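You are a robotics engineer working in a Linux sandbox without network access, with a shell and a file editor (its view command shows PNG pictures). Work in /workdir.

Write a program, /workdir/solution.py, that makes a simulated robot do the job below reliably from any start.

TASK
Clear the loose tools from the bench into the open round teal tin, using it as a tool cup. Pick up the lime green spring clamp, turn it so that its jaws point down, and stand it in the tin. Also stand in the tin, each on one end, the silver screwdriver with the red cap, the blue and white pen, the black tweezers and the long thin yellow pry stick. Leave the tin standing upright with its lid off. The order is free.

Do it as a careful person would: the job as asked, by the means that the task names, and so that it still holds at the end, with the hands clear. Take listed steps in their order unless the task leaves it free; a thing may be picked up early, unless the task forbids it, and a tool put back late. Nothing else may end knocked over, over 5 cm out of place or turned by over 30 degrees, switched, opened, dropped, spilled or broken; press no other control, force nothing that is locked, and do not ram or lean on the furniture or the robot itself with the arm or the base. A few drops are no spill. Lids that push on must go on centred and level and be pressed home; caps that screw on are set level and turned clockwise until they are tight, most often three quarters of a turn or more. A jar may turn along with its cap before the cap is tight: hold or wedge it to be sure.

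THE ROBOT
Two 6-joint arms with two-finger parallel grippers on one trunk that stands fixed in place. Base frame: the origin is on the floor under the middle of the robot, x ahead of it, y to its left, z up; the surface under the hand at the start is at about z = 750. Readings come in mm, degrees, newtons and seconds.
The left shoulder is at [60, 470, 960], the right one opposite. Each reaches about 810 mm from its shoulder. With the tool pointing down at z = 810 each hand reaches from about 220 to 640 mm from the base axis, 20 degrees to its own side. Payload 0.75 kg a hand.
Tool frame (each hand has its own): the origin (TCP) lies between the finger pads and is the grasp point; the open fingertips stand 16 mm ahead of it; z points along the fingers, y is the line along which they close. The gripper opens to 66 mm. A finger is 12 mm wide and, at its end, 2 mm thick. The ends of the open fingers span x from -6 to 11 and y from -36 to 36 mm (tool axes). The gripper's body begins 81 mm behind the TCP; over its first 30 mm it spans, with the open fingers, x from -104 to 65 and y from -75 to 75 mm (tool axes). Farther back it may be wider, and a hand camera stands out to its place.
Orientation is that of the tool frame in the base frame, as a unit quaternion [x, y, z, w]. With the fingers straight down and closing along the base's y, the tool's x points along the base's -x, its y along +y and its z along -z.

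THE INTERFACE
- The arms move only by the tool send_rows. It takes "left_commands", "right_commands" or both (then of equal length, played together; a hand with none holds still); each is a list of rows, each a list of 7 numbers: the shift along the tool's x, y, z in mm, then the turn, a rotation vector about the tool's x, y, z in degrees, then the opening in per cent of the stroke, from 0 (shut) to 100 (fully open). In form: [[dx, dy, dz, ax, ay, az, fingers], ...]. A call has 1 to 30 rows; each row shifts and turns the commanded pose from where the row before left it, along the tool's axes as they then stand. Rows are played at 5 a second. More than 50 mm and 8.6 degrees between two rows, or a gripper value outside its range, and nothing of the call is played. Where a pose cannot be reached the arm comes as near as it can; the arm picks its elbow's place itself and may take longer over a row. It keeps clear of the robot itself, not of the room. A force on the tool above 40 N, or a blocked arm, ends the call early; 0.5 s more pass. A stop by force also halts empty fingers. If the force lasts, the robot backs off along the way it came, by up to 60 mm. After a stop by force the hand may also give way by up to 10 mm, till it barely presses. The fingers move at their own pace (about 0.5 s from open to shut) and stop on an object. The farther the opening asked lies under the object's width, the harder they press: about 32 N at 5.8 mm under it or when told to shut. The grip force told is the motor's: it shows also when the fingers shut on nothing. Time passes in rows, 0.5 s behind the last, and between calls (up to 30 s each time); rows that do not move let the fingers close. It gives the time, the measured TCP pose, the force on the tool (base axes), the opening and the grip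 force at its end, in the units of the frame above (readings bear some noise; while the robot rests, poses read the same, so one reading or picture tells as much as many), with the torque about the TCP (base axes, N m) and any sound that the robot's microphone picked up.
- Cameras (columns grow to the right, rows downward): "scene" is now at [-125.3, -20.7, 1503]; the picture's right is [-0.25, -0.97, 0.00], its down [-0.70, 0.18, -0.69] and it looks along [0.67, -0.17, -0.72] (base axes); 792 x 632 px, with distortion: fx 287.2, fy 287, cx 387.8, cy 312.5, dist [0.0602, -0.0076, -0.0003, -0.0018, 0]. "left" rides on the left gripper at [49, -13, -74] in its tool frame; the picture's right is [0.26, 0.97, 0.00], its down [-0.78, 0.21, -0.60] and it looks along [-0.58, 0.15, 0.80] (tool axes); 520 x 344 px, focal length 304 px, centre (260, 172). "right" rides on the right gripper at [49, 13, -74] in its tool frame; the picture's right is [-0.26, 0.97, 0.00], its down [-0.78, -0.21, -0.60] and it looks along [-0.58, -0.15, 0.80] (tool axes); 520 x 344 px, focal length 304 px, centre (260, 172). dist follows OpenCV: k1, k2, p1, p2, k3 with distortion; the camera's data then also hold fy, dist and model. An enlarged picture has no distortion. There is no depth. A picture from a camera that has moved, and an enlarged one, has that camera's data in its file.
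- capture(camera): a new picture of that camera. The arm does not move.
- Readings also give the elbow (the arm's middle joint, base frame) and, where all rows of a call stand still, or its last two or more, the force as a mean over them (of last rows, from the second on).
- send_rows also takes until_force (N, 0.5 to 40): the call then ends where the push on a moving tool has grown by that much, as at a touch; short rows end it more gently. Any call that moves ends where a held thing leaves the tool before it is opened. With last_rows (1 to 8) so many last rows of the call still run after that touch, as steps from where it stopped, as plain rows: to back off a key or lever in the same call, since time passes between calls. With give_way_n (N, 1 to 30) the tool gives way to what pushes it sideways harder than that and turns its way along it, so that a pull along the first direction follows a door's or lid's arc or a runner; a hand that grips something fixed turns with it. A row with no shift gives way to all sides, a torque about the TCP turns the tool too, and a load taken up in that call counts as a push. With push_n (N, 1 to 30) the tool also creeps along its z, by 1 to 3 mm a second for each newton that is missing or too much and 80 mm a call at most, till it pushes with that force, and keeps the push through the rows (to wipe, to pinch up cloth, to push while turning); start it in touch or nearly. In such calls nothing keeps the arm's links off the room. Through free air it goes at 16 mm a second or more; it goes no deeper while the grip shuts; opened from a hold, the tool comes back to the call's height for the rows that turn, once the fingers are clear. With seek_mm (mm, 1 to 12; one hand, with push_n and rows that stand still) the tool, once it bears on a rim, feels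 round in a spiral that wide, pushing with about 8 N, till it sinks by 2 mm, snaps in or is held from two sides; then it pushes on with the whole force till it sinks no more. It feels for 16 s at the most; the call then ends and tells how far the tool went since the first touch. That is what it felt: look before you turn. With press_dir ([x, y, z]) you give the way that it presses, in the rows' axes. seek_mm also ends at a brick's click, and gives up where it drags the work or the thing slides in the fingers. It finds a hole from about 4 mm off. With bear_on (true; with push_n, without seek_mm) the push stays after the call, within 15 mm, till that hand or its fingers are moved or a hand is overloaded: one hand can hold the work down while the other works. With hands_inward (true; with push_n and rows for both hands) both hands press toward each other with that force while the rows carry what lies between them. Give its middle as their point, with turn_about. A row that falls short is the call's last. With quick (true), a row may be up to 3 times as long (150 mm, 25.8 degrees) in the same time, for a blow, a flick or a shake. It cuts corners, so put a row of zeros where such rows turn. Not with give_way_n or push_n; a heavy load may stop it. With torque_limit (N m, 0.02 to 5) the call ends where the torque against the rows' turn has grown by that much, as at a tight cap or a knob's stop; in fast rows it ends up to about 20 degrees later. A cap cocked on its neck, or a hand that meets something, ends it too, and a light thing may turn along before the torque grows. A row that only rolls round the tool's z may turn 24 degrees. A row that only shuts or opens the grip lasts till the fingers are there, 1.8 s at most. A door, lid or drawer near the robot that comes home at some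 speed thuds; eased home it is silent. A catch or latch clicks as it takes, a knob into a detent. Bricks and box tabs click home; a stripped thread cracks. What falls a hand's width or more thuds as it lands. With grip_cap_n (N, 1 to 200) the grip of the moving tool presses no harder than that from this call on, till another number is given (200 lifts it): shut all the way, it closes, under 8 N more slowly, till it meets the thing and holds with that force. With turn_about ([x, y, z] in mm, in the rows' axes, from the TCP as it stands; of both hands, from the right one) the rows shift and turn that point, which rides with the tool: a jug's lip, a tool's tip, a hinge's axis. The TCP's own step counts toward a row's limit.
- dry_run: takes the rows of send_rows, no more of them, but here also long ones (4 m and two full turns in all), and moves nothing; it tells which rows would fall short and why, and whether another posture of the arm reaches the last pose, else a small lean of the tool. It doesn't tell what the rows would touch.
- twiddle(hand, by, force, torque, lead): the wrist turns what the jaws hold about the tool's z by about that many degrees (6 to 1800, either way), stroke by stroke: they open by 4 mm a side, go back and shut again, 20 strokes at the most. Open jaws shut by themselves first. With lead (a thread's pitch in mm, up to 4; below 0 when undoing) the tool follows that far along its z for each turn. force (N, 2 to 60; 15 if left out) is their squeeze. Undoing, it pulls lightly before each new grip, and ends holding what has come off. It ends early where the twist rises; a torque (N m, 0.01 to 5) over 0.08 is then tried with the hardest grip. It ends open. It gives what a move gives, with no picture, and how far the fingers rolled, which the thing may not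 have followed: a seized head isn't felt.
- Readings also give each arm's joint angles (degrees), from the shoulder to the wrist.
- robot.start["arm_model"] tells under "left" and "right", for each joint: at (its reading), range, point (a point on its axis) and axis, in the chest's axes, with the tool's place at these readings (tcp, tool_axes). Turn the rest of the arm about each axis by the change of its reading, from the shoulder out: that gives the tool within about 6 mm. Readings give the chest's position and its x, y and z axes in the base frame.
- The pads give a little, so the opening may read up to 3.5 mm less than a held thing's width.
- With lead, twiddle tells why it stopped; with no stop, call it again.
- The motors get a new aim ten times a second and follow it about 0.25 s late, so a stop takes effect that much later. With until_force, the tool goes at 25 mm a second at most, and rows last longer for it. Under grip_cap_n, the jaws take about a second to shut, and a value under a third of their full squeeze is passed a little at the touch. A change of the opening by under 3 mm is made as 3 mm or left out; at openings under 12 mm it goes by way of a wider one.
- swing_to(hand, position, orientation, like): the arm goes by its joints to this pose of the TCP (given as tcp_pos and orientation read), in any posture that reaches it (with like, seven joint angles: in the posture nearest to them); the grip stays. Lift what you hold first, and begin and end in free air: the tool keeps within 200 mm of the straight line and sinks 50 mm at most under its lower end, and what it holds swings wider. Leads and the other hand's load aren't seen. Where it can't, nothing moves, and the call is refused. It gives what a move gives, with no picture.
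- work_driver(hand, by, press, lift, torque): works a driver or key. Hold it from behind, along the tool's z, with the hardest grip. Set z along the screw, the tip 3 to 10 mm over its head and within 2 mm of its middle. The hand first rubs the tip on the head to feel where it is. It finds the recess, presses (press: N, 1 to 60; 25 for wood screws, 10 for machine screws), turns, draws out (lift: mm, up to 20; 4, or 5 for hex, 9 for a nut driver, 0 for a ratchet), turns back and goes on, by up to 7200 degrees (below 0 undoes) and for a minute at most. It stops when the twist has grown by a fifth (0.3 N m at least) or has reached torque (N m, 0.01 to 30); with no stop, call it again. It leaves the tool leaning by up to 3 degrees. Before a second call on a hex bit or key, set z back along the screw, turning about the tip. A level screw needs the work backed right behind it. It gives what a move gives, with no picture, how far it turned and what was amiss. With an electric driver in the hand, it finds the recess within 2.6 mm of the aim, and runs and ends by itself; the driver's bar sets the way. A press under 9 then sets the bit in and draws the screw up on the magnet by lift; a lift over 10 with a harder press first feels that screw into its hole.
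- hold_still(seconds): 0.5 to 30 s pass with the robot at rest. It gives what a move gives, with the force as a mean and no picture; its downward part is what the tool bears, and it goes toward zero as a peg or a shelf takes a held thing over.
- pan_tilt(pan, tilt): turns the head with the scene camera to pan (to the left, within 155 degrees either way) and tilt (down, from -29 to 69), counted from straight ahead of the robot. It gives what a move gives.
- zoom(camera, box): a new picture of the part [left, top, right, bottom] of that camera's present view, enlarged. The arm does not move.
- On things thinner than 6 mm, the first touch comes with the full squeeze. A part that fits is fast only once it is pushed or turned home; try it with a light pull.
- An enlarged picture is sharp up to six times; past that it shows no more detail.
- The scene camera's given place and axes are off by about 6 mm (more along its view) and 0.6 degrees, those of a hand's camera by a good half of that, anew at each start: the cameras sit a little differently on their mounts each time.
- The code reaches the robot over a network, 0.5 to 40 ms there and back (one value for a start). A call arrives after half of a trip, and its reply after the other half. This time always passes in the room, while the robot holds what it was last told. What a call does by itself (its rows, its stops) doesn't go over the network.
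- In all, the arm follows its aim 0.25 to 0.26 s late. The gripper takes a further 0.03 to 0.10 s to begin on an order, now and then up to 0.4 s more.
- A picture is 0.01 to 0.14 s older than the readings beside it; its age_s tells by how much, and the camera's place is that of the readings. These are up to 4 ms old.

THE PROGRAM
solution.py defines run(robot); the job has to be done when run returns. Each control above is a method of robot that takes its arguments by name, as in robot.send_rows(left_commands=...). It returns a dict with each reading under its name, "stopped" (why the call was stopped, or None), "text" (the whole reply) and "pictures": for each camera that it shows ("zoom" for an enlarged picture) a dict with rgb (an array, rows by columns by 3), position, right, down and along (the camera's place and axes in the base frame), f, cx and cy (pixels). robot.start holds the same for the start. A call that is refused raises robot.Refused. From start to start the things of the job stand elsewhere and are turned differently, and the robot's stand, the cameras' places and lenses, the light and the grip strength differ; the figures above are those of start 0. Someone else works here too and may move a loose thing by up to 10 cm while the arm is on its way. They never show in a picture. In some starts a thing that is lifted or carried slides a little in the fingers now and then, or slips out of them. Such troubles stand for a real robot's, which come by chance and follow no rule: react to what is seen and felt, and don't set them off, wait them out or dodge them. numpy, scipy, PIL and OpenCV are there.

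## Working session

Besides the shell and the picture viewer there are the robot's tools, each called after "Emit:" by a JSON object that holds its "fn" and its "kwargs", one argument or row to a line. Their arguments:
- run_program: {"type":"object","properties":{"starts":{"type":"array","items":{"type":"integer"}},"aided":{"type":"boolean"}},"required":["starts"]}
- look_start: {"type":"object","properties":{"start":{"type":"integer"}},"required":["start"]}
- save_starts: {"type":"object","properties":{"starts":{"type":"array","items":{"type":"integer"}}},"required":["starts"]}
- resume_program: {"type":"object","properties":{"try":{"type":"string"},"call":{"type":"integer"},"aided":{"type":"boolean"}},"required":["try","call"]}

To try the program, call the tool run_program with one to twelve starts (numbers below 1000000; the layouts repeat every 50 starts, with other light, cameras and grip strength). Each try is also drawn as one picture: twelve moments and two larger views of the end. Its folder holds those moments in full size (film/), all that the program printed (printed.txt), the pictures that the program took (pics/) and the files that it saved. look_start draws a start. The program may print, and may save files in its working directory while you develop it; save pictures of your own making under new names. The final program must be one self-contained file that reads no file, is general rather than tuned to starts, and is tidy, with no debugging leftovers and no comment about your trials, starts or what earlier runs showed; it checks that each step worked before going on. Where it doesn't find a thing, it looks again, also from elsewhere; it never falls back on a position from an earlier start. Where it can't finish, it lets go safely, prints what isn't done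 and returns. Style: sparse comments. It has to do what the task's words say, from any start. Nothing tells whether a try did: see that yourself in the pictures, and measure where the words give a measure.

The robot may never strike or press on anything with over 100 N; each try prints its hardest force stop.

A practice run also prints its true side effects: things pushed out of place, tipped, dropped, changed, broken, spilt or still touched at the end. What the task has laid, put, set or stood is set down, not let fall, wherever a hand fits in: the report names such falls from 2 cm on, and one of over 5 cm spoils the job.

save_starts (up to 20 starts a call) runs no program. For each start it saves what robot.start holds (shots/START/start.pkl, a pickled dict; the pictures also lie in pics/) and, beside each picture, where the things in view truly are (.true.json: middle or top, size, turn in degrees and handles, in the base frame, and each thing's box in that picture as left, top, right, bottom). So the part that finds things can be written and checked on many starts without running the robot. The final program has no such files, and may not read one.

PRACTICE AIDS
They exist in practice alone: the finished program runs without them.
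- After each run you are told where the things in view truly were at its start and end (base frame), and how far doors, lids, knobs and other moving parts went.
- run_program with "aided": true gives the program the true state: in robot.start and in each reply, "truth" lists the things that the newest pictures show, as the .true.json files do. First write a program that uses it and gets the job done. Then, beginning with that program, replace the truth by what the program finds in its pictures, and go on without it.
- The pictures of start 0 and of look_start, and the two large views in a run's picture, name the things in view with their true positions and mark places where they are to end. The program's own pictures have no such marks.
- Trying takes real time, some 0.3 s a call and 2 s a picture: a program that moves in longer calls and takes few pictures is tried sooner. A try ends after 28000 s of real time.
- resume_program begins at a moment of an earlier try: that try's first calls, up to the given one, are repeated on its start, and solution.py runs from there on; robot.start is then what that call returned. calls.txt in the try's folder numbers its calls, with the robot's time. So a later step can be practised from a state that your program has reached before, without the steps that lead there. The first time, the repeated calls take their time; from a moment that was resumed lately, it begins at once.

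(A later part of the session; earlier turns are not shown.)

View /workdir/v/a.png

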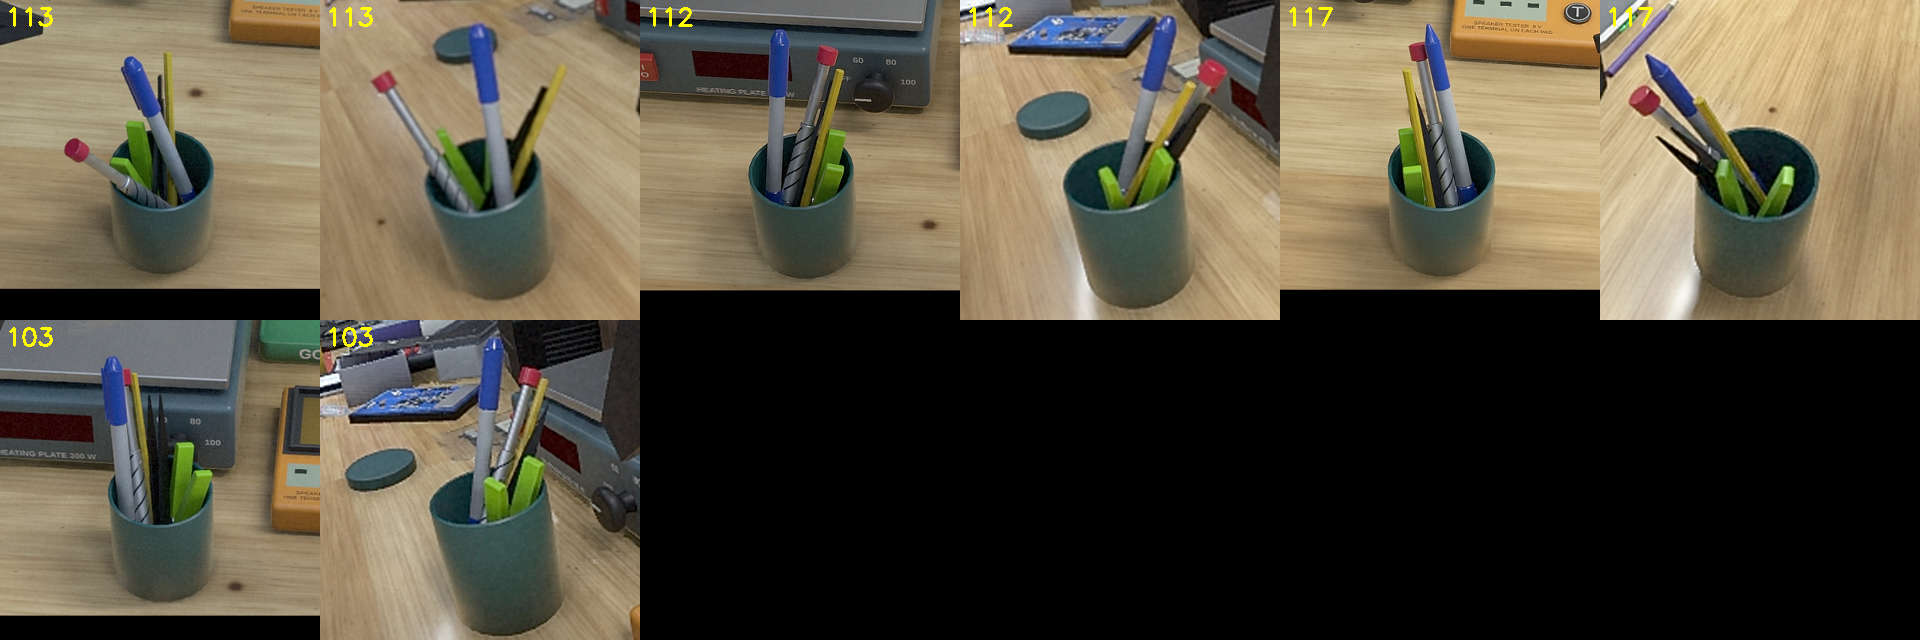

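```bash
cd /workdir && cat src/kin.py src/plan.py
```

```text
import itertools

import cv2
import numpy as np
from scipy import ndimage
from scipy.spatial.transform import Rotation

# Lengths are in mm and angles in degrees, in the base frame unless noted.
BENCH = 750.0
UP = np.array([0.0, 0.0, 1.0])
TIN_RADIUS, TIN_BORE, TIN_FLOOR, TIN_RIM = 30.0, 28.0, BENCH + 3, BENCH + 62
LID_RADIUS, LID_TOP = 32.5, BENCH + 11

SIDE = {"left": -1.0, "right": 1.0}
SHOULDER = {"left": np.array([60.0, 470.0, 960.0]), "right": np.array([60.0, -470.0, 960.0])}
UPPER_ARM, FOREARM, HAND, CRANK = 305.94, 300.0, 200.0, 11.31
JOINT_LOW = np.array([-60.0, -60.0, 24.0, -165.0, 14.0, -170.0])
JOINT_HIGH = np.array([110.0, 66.0, 160.0, 165.0, 120.0, 170.0])
FINGERTIP = np.array([2.5, 0.0, 16.0])
PARK = np.array([-4.0, -28.0, 128.0, 0.0, 70.0, 0.0])
RANDOM = np.random.default_rng(0)


# ---------------------------------------------------------------- geometry

def unit(v):
    v = np.asarray(v, float)
    return v / np.linalg.norm(v, axis=-1, keepdims=True)


def heading(deg):
    a = np.radians(deg)
    return np.stack([np.cos(a), np.sin(a), np.zeros_like(a)], -1)


def bearing(v):
    return np.degrees(np.arctan2(v[..., 1], v[..., 0]))


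def wrap(deg):
    return (deg + 180) % 360 - 180


def turn(axis, deg):
    """Rotation matrices about a coordinate axis; deg may be an array."""
    a = np.radians(np.asarray(deg, float))
    i = "xyz".index(axis)
    j, k = (i + 1) % 3, (i + 2) % 3
    R = np.zeros(a.shape + (3, 3))
    R[..., i, i] = 1
    R[..., j, j] = R[..., k, k] = np.cos(a)
    R[..., k, j] = np.sin(a)
    R[..., j, k] = -np.sin(a)
    return R


def spin(rotvec_deg):
    return Rotation.from_rotvec(np.radians(rotvec_deg)).as_matrix()


def spin_of(R):
    return np.degrees(Rotation.from_matrix(R).as_rotvec())


def aligning(a, b):
    """The shortest rotation that takes direction a to direction b."""
    a, b = unit(a), unit(b)
    axis = np.cross(a, b)
    sine = np.linalg.norm(axis)
    return spin(axis / max(sine, 1e-9) * np.degrees(np.arctan2(sine, a @ b)))


def arm_frames(hand, q):
    """Elbow, wrist, TCP and tool orientation at the joint angles q."""
    q, s = np.asarray(q, float), SIDE[hand]
    yaw = turn("z", s * q[..., 0])
    fore = yaw @ turn("y", q[..., 1] + q[..., 2])
    R = fore @ turn("z", s * q[..., 3]) @ turn("y", q[..., 4]) @ turn("z", s * q[..., 5])
    elbow = SHOULDER[hand] + UPPER_ARM * (yaw @ turn("y", q[..., 1] + CRANK))[..., 2]
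    wrist = elbow + FOREARM * fore[..., 2]
    return elbow, wrist, wrist + HAND * R[..., 2], R


def fk(hand, q):
    return arm_frames(hand, q)[2:]


def ik(hand, p, R):
    """Elbow-up joint angles; a pose out of reach gives an almost stretched arm, which in_range rejects."""
    s = SIDE[hand]
    w = p - HAND * R[..., 2] - SHOULDER[hand]
    far = np.linalg.norm(w, axis=-1)
    d = np.clip(far, 50, UPPER_ARM + FOREARM - 2.2)
    az = bearing(w)
    lift = np.degrees(np.arccos(w[..., 2] / far) - np.arccos((UPPER_ARM**2 + d * d - FOREARM**2) / (2 * UPPER_ARM * d)))
    bend = np.degrees(np.arccos((d * d - UPPER_ARM**2 - FOREARM**2) / (2 * UPPER_ARM * FOREARM)))
    M = np.swapaxes(turn("z", az) @ turn("y", lift + bend), -1, -2) @ R
    roll = np.degrees(np.arctan2(M[..., 1, 2], M[..., 0, 2]))
    pitch = np.degrees(np.arccos(np.clip(M[..., 2, 2], -1, 1)))
    twist = np.degrees(np.arctan2(M[..., 2, 1], -M[..., 2, 0]))
    return np.stack([s * az, lift - CRANK, bend + CRANK, s * roll, pitch, s * twist], -1)


def overreach(q, margin=0.0):
    return np.maximum(0, np.maximum(JOINT_LOW - q, q - JOINT_HIGH) + margin).sum(-1)


def in_range(q, margin=0.0):
    return overreach(q, margin) == 0


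def hand_boxes(opening):
    """Boxes round the fingers and round the gripper's body: rows of x from, x to, half width, z from, z to."""
    h = opening / 2
    fingers = [(-5, 9, h + 4, 10, 16), (-9, 11, h + 8, 2, 10), (-14, 13, h + 14, -12, 2),
               (-18, 16, h + 21, -25, -12), (-22, 20, h + 27, -40, -25), (-30, 31, h + 32, -81, -40)]
    body = [(-28, 28, 75, -111, -81), (30, 68, 10, -110, -88), (-108, -30, 22, -138, -96), (-32, 32, 36, -235, -111)]
    return np.array(fingers, float), np.array(body, float)


def box_points(boxes):
    return np.array([(x, y, z) for x0, x1, half, z0, z1 in boxes for x in (x0, x1) for z in (z0, z1)
                     for y in np.linspace(-half, half, 2 + int(half / 22))])


def box_gap(boxes, points):
    """Distance of points, given in the tool frame, from the nearest box."""
    x, y, z = (points[..., i, None] for i in range(3))
    x0, x1, half, z0, z1 = boxes.T
    outside = np.stack([np.maximum(x0 - x, x - x1), np.abs(y) - half, np.maximum(z0 - z, z - z1)])
    return (np.linalg.norm(np.maximum(outside, 0), axis=0) + np.minimum(outside.max(0), 0)).min(-1)


# ---------------------------------------------------------------- planning

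# The head of a tool is its jaws or its point. "grips" gives, for head down (1) and tail down (-1), how far
# above the lower end it is held. They go in by length and are held high, so that the hand stays above the rest.
# The screwdriver is held by its cap, which could otherwise hook over an opened finger.
TOOLS = {
    "clamp": dict(length=77, half_width=17, height=10, opening=52, grips={1: 70}, tilts=(17, 33)),
    "tweezers": dict(length=112, half_width=5, height=8, opening=30, grips={1: 92, -1: 86}, tilts=(12, 33)),
    "stick": dict(length=124, half_width=3, height=5, opening=26, grips={1: 107, -1: 104}, tilts=(12, 33)),
    "screwdriver": dict(length=128, half_width=5, height=9, opening=32, grips={1: 121}, tilts=(12, 33)),
    "pen": dict(length=136, half_width=5, height=10, opening=32, grips={1: 116, -1: 114}, tilts=(12, 33)),
}
CLAMP_ARM = ((0, 31, 77), (2.5, 4.5, 15))
HANDLE_SPREAD, HANDLE_SPLAY = 13.0, 13.0
AZIMUTHS = (45, 52, 60, 68, 76, 84)
CHART_CORNER, CHART_CELL, CHART_SIZE = np.array([190.0, -600.0, BENCH]), 6.0, (112, 216, 36)
EQUIPMENT_HEIGHT = 126
OUT_OF_REACH = 100.0


class Lying:
    """A tool flat on the bench: its middle and the direction from its tail to its head."""

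    def __init__(self, name, middle, axis):
        self.name, self.spec = name, TOOLS[name]
        self.middle = np.array([middle[0], middle[1], BENCH + self.spec["height"] / 2])
        self.axis = unit([axis[0], axis[1], 0.0])

    def gap(self, points):
        """Distance of points from the tool's outline, seen from above."""
        d = (points - self.middle)[..., :2]
        along = np.clip(d @ self.axis[:2], -self.spec["length"] / 2, self.spec["length"] / 2)
        return np.linalg.norm(d - along[..., None] * self.axis[:2], axis=-1) - self.spec["half_width"]

    def points(self):
        return self.middle + np.linspace(-0.5, 0.5, 9)[:, None] * self.spec["length"] * self.axis


class Upright:
    """A tool on its end: its foot, the direction up along it and, for the clamp, the direction across it."""

    def __init__(self, name, end, foot, rise, across=None):
        self.name, self.spec, self.end = name, TOOLS[name], end
        self.foot, self.rise, self.across = foot, unit(rise), across
        self.thickness = min(self.spec["half_width"], 5)

    def points(self):
        along = np.arange(2, self.spec["length"] + 1, 4.0)[:, None]
        line = self.foot + along * self.rise
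        if self.name != "clamp":
            return line
        spread = np.interp(along, *CLAMP_ARM) * self.across
        return np.concatenate([line - spread, line, line + spread])


def pillar_gap(points, centre, radius, top):
    side = np.linalg.norm(points[..., :2] - centre[:2], axis=-1) - radius
    above = points[..., 2] - top
    return np.where((side > 0) & (above > 0), np.hypot(side, above), np.maximum(side, above))


def chart_value(chart, points):
    cells = np.clip(np.rint((points - CHART_CORNER) / CHART_CELL).astype(int), 0, np.array(CHART_SIZE) - 1)
    return chart[tuple(np.moveaxis(cells, -1, 0)[:chart.ndim])]


class Bench:
    """What is known of the work area. Room is a chart of the distance from the edge of the free top,
    and headroom one of the distance from the equipment."""

    def __init__(self):
        self.tin = self.lid = self.bare = self.room = self.headroom = None
        self.lying, self.standing = {}, {}

    def contents(self, above=-np.inf):
        """Points along the tools in the tin, and the tools' half thickness there."""
        rows = [np.append(p, t.thickness) for t in self.standing.values() for p in t.points() if p[2] > above]
        rows = np.array(rows).reshape(-1, 4)
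        return rows[:, :3], rows[:, 3]

    def top(self):
        return self.contents()[0][:, 2].max(initial=TIN_RIM)

    def gap(self, points, crowded=False):
        """Distance of points from the robot's stand, the equipment and the tin.
        Crowded adds the room that the tools will take up when the tin is full."""
        x, z = points[..., 0], points[..., 2]
        gap = np.minimum(np.maximum(x - 200, z - 850), chart_value(self.headroom, points))
        gap = np.minimum(gap, pillar_gap(points, self.tin, TIN_RADIUS + 2, TIN_RIM))
        if crowded:
            fan = np.interp(z, (TIN_RIM, TIN_RIM + 45), (TIN_RADIUS, 56))
            gap = np.minimum(gap, pillar_gap(points, self.tin, fan, TIN_FLOOR + 125))
        return gap

    def flat_gap(self, points, but):
        """Distance, seen from above, from the lid and from the lying tools but one."""
        gaps = [t.gap(points) for name, t in self.lying.items() if name != but]
        if self.lid is not None:
            gaps.append(np.linalg.norm(points[..., :2] - self.lid[:2], axis=-1) - LID_RADIUS)
        return np.min(gaps, axis=0) if gaps else np.full(points.shape[:-1], np.inf)


def placed(points, p, R):
    return p[..., None, :] + points @ np.swapaxes(R, -1, -2)


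def contents_gap(bench, p, R, opening):
    points, radius = bench.contents(above=TIN_RIM)
    if not len(points):
        return np.full(p.shape[:-1], np.inf)
    return (box_gap(np.concatenate(hand_boxes(opening)), (points[::2] - p[..., None, :]) @ R) - radius[::2]).min(-1)


def hand_gap(bench, p, R, opening, crowded=False):
    fingers, body = (placed(box_points(boxes), p, R) for boxes in hand_boxes(opening))
    gap = np.minimum(bench.gap(fingers, crowded).min(-1), bench.gap(body, crowded).min(-1))
    gap = np.minimum(gap, contents_gap(bench, p, R, opening) - 6)
    return np.minimum(gap, body[..., 2].min(-1) - BENCH - 4)


class Grasp:
    """Tilt leans the fingers toward the end that will be the foot, roll leans them sideways, and skew is an angle
    to the tool that the closing fingers take up by turning it. Aside moves them over to one of the clamp's handles.
    Foot and toward are the held tool's foot and its direction toward the foot, in the tool frame."""

    def __init__(self, hand, name, end, reach, aside, tilt, roll=0, skew=0, opening=0, cost=0):
        self.hand, self.name, self.end, self.reach, self.aside = hand, name, end, reach, aside
        self.tilt, self.roll, self.skew, self.opening, self.cost = tilt, roll, skew, opening, cost
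        self.toward, up = turn("y", -tilt) @ [1, 0, 0], turn("y", -tilt) @ [0, 0, -1]
        lift = TOOLS[name]["height"] / 2 - tip_height(tilt, 0, 0)
        self.foot = FINGERTIP + lift * up + reach * self.toward

    def pose(self, tool):
        return grasp_pose(tool, self.end, self.reach, self.aside, self.tilt, self.roll, self.skew, self.opening)

    def laying_pose(self, tool):
        return grasp_pose(tool, self.end, self.reach, self.aside, self.tilt, 0, 0, 0)

    def load(self):
        return self.foot - np.linspace(0, 1, 7)[:, None] * TOOLS[self.name]["length"] * self.toward

    def hanging(self, p, R):
        return Upright(self.name, self.end, p + R @ self.foot, -R @ self.toward, R[:, 1])

    def upright(self, azimuth, lean):
        """Orientation that points the held tool down, its top leaning by the level vector lean."""
        level = aligning(self.toward, [1, 0, 0])
        return spin(np.cross(UP, lean)) @ turn("z", SIDE[self.hand] * azimuth) @ turn("y", 90) @ level


def tip_height(tilt, roll, opening):
    """Height of the middle between the fingertips when the lowest corner touches the bench."""
    return 6 * np.abs(np.sin(np.radians(tilt))) + (opening / 2 + 2) * np.abs(np.sin(np.radians(roll)))


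def grasp_pose(tool, end, reach, aside, tilt, roll, skew, opening):
    toward = np.expand_dims(end, -1) * tool.axis
    spot = tool.middle + np.expand_dims(tool.spec["length"] / 2 - reach, -1) * toward
    spot += np.expand_dims(aside, -1) * np.cross(UP, tool.axis)
    spot[..., 2] = BENCH + tip_height(tilt, roll, opening)
    R = turn("z", bearing(toward) + skew - HANDLE_SPLAY * np.sign(aside)) @ turn("x", 180 + np.asarray(roll)) @ turn("y", tilt)
    return spot - R @ FINGERTIP, R


def strain(q):
    """Cost of a posture near the ends of the arm's reach."""
    return np.maximum(0, 45 - q[..., 2]) * 0.15 + np.maximum(0, 32 - q[..., 4]) * 0.25


def grasp_choices(name, final):
    """Rows of end, reach, aside, tilt, roll, skew, opening and cost. Final grasps suit the tin, the others only move the tool."""
    spec = TOOLS[name]
    length, opening = spec["length"], spec["opening"]
    if final:
        holds = [(end, reach, 0, opening, 0.4 * (end < 0)) for end, reach in spec["grips"].items()]
        tilts, usual, rolls = np.linspace(*spec["tilts"], 4), spec["tilts"][0] + 6, range(-12, 13, 6)
        skews = (-12, 0, 12) if name in ("clamp", "screwdriver") else range(-24, 25, 12)
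    else:
        spots = [(part * length, 0, opening, 12 * abs(part - 0.5)**2) for part in (0.2, 0.35, 0.5, 0.65, 0.8)]
        if name == "clamp":
            spots = [(34, 0, 40, 0), (69, HANDLE_SPREAD, 19, 2.5), (69, -HANDLE_SPREAD, 19, 2.5)]
        holds = [(end, s if end > 0 else length - s, *rest) for end in (1, -1) for s, *rest in spots]
        tilts, usual, rolls, skews = (-44, -36, -24, -12, 0, 12, 24, 33, 38), 0, range(-24, 25, 4), range(-42, 43, 14)
    return np.array([(end, reach, aside, tilt, roll, skew, min(width + 0.5 * abs(skew), 64), cost + 0.03 * abs(tilt - usual))
                     for end, reach, aside, width, cost in holds for tilt in tilts for roll in rolls for skew in skews
                     if not aside or abs(skew) < 15], float)


def best_grasps(bench, tool, hand, final, count, crowded=False, misses=0, spare=8):
    """The best grasp of each hold and tilt, in order of cost. After misses, awkward ones cost more and the choice varies."""
    choices = grasp_choices(tool.name, final)
    end, reach, aside, tilt, roll, skew, openings, cost = choices.T
    p, R = grasp_pose(tool, end, reach, aside, tilt, roll, skew, openings)
    q, above = ik(hand, p, R), ik(hand, p + 50 * UP, R)
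    # Rolled, the upper finger may pass over the tool. Tilted backward, the camera sees it at a grazing angle.
    perch = openings * np.sin(np.radians(roll)) / tool.spec["height"]
    awkward = 5 * perch**2 + 0.003 * roll**2 + (0.006 if tool.name == "clamp" else 0.003) * skew**2 + 0.005 * np.minimum(0, tilt + 6)**2
    kinds = np.unique(choices[:, :4], axis=0, return_inverse=True)[1].ravel()
    cost = cost + (1 + misses) * awkward + 5 * misses * RANDOM.random(len(kinds))[kinds] + strain(q)
    ok = np.flatnonzero(in_range(q, 3) & in_range(above, 2) & (awkward < 14))
    found, limit = {}, np.inf
    for i in ok[np.argsort(cost[ok])]:
        rival = min(limit, found[kinds[i]].cost) if kinds[i] in found else limit
        if cost[i] >= rival:
            continue
        gap = hand_gap(bench, p[i] + np.outer([0, 25, 50], UP), R[i], openings[i], crowded).min()
        tips = placed(box_points(hand_boxes(openings[i])[0]), p[i], R[i])
        room = bench.flat_gap(tips[tips[:, 2] < BENCH + 14], tool.name).min()
        total = cost[i] + 0.2 * max(0, 24 - gap) + 0.3 * max(0, 12 - room)
        if gap > spare and room > spare - 5 and total < rival:
            found[kinds[i]] = Grasp(hand, tool.name, *choices[i, :7], total)
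            limit = sorted([g.cost for g in found.values()] + [np.inf] * count)[count - 1]
    return sorted(found.values(), key=lambda g: g.cost)[:count]


def path_strain(q, margin=0.0):
    """Cost of the worst of the postures along the first axis."""
    beyond = overreach(q, margin)
    return (strain(q) + beyond + OUT_OF_REACH * (beyond > 0)).max(0)


def azimuth_costs(bench, grasp):
    """For each side from which the hand may come at the tin, how hard that is for the arm."""
    spots = bench.tin + np.array([[-15, 0, 3], [12, 0, 3], [0, 0, 70], [-10, 0, 150], [25, 0, 150]])
    R = np.array([grasp.upright(azimuth, np.array([12.0, 0, 0])) for azimuth in AZIMUTHS])
    return path_strain(ik(grasp.hand, spots[:, None] - R @ grasp.foot, R), 4) + 0.04 * np.abs(np.array(AZIMUTHS) - 64)


def free_lines(bench, name, blocked):
    """The clearest straight lines into the tin: their feet, leans, directions and costs."""
    floor = np.append(bench.tin[:2], TIN_FLOOR)
    radius = min(TOOLS[name]["half_width"], 4.5)
    leans = np.array([size * heading(way) for size in (5, 10, 15, 20) for way in range(-90, 91, 15)])
    steps = np.arange(-20, 21, 2.5)
    feet = np.array([(x, y, 0) for x in steps for y in steps if np.hypot(x, y) < TIN_BORE - radius - 3])
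    foot, lean = np.repeat(feet, len(leans), 0), np.tile(leans, (len(feet), 1))
    rise = spin(np.cross(UP, lean)) @ UP
    mouth = (foot + rise * (TIN_RIM - TIN_FLOOR) / rise[:, 2:])[:, :2]
    wall = TIN_BORE - radius - np.maximum(np.linalg.norm(foot, axis=1) - 2, np.linalg.norm(mouth, axis=1))
    cost = 1.2 * np.maximum(0, 7 - wall) + 5 * np.maximum(0, 4 - wall) + 0.06 * np.linalg.norm(foot - [-4, 0, 0], axis=1)
    cost += 0.012 * np.abs(bearing(lean)) + 0.1 * np.maximum(0, 10 - np.linalg.norm(lean, axis=1))
    for tool in bench.standing.values():
        points = tool.points()
        apart = np.linalg.norm(np.cross(points - (floor + foot)[:, None], rise[:, None]), axis=-1) - tool.thickness - radius
        apart = (apart + np.maximum(0, TIN_FLOOR + 10 - points[:, 2])).min(1)
        cost += (1.5 if tool.name == "clamp" else 0.6) * np.maximum(0, 7 - apart)
    for spot in blocked:
        cost += 0.8 * np.maximum(0, 10 - np.linalg.norm(np.cross(spot - floor - foot, rise), axis=-1))
    best = np.argsort(cost)[:300]
    return floor + foot[best], lean[best], rise[best], cost[best]


def clamp_lines(bench, away, blocked):
    """Lines straight down for the clamp, which is to lean flat on the far wall."""
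    foot = np.append(bench.tin[:2], TIN_FLOOR) + np.array([3, -1, -5, 7])[:, None] * away
    cost = np.arange(4.0) + sum(np.maximum(0, 8 - np.linalg.norm((spot - foot)[:, :2], axis=1)) for spot in blocked)
    return foot, np.tile(12 * away, (4, 1)), np.tile(UP, (4, 1)), cost


def way_in(bench, grasp, blocked):
    """A way into the tin for the held tool: its foot's place on the floor, the hand's orientation and the way up."""
    lines = None if grasp.name == "clamp" else free_lines(bench, grasp.name, blocked)
    lifts = np.linspace(0, bench.top() + 30 - TIN_FLOOR, 4)
    options = []
    for azimuth in AZIMUTHS:
        foot, lean, rise, cost = lines or clamp_lines(bench, heading(SIDE[grasp.hand] * azimuth), blocked)
        R = grasp.upright(azimuth, lean)
        p = foot - R @ grasp.foot
        gap = np.min([contents_gap(bench, p + lift * rise, R, 12) for lift in (3, 15, 30)], 0)
        gap = np.minimum(gap, chart_value(bench.headroom, placed(box_points(hand_boxes(40)[1]), p, R)).min(-1) - 8)
        total = cost + 0.4 * np.maximum(0, 8 - gap) + 0.04 * abs(azimuth - 64)
        total += path_strain(ik(grasp.hand, p + lifts[:, None, None] * rise, R))
        i = total.argmin()
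        options.append((total[i], foot[i], R[i], rise[i]))
    return min(options, key=lambda option: option[0])[1:]


def best_final(bench, tool, **options):
    grasps = [grasp for hand in SIDE for grasp in best_grasps(bench, tool, hand, True, 3, **options)]
    for grasp in grasps:
        grasp.cost += azimuth_costs(bench, grasp).min()
    return min((g for g in grasps if g.cost < OUT_OF_REACH), key=lambda g: g.cost, default=None)


def hemmed_in(bench, tool):
    """Whether the tool would be hard to get at with the tin full."""
    if np.linalg.norm(tool.middle - bench.tin) > 220:
        return False
    grasps = [g for hand in SIDE for g in best_grasps(bench, tool, hand, False, 1, crowded=True)]
    return min((g.cost for g in grasps), default=np.inf) > 7


def best_relay(bench, tool, crowded=False, **options):
    """The cost, a grasp, and a free place to lay the tool from which it can be taken to the tin."""
    spec = tool.spec
    grid = np.stack(np.meshgrid(np.arange(280, 640, 20.0), np.arange(-320, 420, 25.0), np.arange(0, 360, 15.0)), -1).reshape(-1, 3)
    middles, axes = np.c_[grid[:, :2], np.full(len(grid), tool.middle[2])], heading(grid[:, 2])
    points = middles[:, None] + np.linspace(-0.5, 0.5, 7)[:, None] * spec["length"] * axes[:, None]
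    room = np.minimum(bench.flat_gap(points, tool.name), pillar_gap(points, bench.tin, TIN_RADIUS + 15, TIN_RIM))
    room = np.minimum(room, chart_value(bench.room, points)).min(-1) - spec["half_width"]
    free = room > 14
    spots = Lying(tool.name, tool.middle, tool.axis)
    spots.middle, spots.axis = middles[free], axes[free]
    layout = 0.08 * np.maximum(0, 40 - room[free]) + 0.003 * np.linalg.norm(spots.middle - tool.middle, axis=1)

    def cost_of(grasp, crowded):
        p, R = grasp.laying_pose(spots)
        q = ik(grasp.hand, p, R)
        cost = np.where(in_range(q, 7) & in_range(ik(grasp.hand, p + 50 * UP, R), 5), strain(q - [0, 0, 8, 0, 0, 0]), np.inf)
        ok = np.isfinite(cost)
        gap = np.minimum(*(hand_gap(bench, p[ok] + lift * UP, R[ok], spec["opening"], crowded) for lift in (0, 45)))
        cost[ok] += np.where(gap > 16, 0.15 * np.maximum(0, 36 - gap), np.inf)
        return cost

    onward = np.full(len(layout), np.inf)
    for hand in SIDE:
        for end, reach in spec["grips"].items():
            grasp = Grasp(hand, tool.name, end, reach, 0, spec["tilts"][0] + 4)
            at_tin = azimuth_costs(bench, grasp).min()
            if at_tin < OUT_OF_REACH:
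                onward = np.minimum(onward, at_tin + 0.4 * (end < 0) + cost_of(grasp, crowded))
    # A place that both hands can reach will also do, at the price of a second move.
    onward = np.minimum(onward, onward.min(initial=np.inf) + 3 + 0.02 * np.linalg.norm(spots.middle[:, :2] - [380, 0], axis=1))
    best = (np.inf, None, None)
    for grasp in [grasp for hand in SIDE for grasp in best_grasps(bench, tool, hand, False, 8, **options)]:
        total = grasp.cost + layout + onward + cost_of(grasp, False)
        if len(total) and total.min() < best[0]:
            i = total.argmin()
            best = (total[i], grasp, Lying(tool.name, spots.middle[i], spots.axis[i]))
    return best


def arm_balls(hand, q):
    """Centres and radii of balls that cover the forearm and the hand."""
    elbow, wrist, p, R = arm_frames(hand, q)
    forearm = elbow[..., None, :] + np.linspace(0, 1, 7)[:, None] * (wrist - elbow)[..., None, :]
    parts = np.array([[0, 0, 0, 38], [0, 0, -45, 55], [0, 0, -96, 78], [-75, 0, -115, 42], [0, 0, -150, 50]], float)
    return np.concatenate([forearm, placed(parts[:, :3], p, R)], -2), np.concatenate([np.full(7, 45.0), parts[:, 3]])


def path_gap(bench, hand, path, opening, load, other):
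    """How clear each posture is; other gives the balls of the other arm."""
    p, R = fk(hand, path)
    centres, radii = arm_balls(hand, path)
    tips = placed(box_points(hand_boxes(opening)[0][:1]), p, R)
    gap = np.minimum(hand_gap(bench, p, R, opening), bench.gap(centres[:, 2:7]).min(-1) - 35)
    gap = np.minimum(gap, tips[..., 2].min(-1) - BENCH - 8)
    gap = np.minimum(gap, (np.linalg.norm(centres[:, :, None] - other[0], axis=-1) - radii[:, None] - other[1]).min((1, 2)))
    if load is not None:
        held = placed(load, p, R)
        gap = np.minimum(gap, np.minimum(bench.gap(held), held[..., 2] - BENCH - 12).min(-1))
        points, _ = bench.contents(above=TIN_RIM)
        if len(points):
            gap = np.minimum(gap, np.linalg.norm(held[:, :, None] - points, axis=-1).min((1, 2)) - 12)
    return gap


def joint_path(hand, stops):
    """Joint angles through the given stops, in steps that fit a row."""
    path = []
    for a, b in zip(stops, stops[1:]):
        p, R = fk(hand, a + np.linspace(0, 1, 41)[:, None] * (b - a))
        turns = np.linalg.norm(spin_of(np.swapaxes(R[:-1], 1, 2) @ R[1:]), axis=1)
        size = np.maximum(np.linalg.norm(np.diff(p, axis=0), axis=1) / 30, turns / 6.5).max()
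        n = int(np.ceil(max(40 * size, np.abs(b - a).max() / 7, 1)))
        path += list(a + np.linspace(0, 1, n + 1)[1:, None] * (b - a))


def raised(hand, q, rise):
    """The posture q with the hand higher, and drawn in as far as that needs."""
    p, R = fk(hand, q)
    inward = unit((SHOULDER[hand] - p) * [1, 1, 0])
    for back in (0, 20, 50, 90):
        higher = ik(hand, p + rise * UP + back * inward, R)
        if in_range(higher) and np.abs(higher - q).max() < 80:
            return higher
    return q - [0, rise / 9, 0, 0, 0, 0]


def route(bench, hand, start, goal, opening, load, other):
    """The lowest way from start to goal that keeps clear; failing that, the clearest."""
    ends = path_gap(bench, hand, np.array([start, goal]), opening, load, other)
    enough = min(30, ends.min() - 2)
    best = (-np.inf, None)
    rises = (0, 40, 80, 130, 190)
    for first, last in sorted(((a, b) for a in rises for b in rises), key=lambda r: max(r) + 0.3 * min(r)):
        stops = [start] + [raised(hand, q, rise) for q, rise in ((start, first), (goal, last)) if rise] + [goal]
        path = joint_path(hand, stops)
        gap = path_gap(bench, hand, path, opening, load, other)
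        # Away from its ends a way must be well clear, however tight the ends are.
        p = fk(hand, path)[0]
        away = np.minimum(np.linalg.norm(p - p[0], axis=1), np.linalg.norm(p - p[-1], axis=1))
        spare = (gap - np.minimum(30, enough + 0.2 * away)).min()
        if spare >= 0:
            return path
        if spare > best[0]:
            best = (spare, path)
    return best[1]


def watch_posture(bench, hand, target):
    """A posture in which the free hand's camera sees the target from the side, between its open fingers."""
    offset = np.array([49.0, 13 * SIDE[hand], -74.0])
    sight = unit(FINGERTIP + [-6, 0, 0] - offset)
    best = (np.inf, None)
    for azimuth in (35, 45, 55, 65, 75, 85):
        for dip in (22, 30, 38):
            for distance in (260, 290, 330, 380):
                look = turn("z", SIDE[hand] * azimuth) @ turn("y", dip) @ [1, 0, 0]
                R = turn("z", SIDE[hand] * azimuth) @ turn("y", 90 + dip + 30)
                R = aligning(R @ sight, look) @ R
                p = target - distance * look - R @ offset
                q = ik(hand, p, R)
                cost = strain(q) + 0.05 * abs(azimuth - 80) + 0.02 * distance + 0.08 * abs(dip - 38)
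                if cost < best[0] and in_range(q, 3) and hand_gap(bench, p, R, 66, True) > 25:
                    best = (cost, q)
    return best[1]
```

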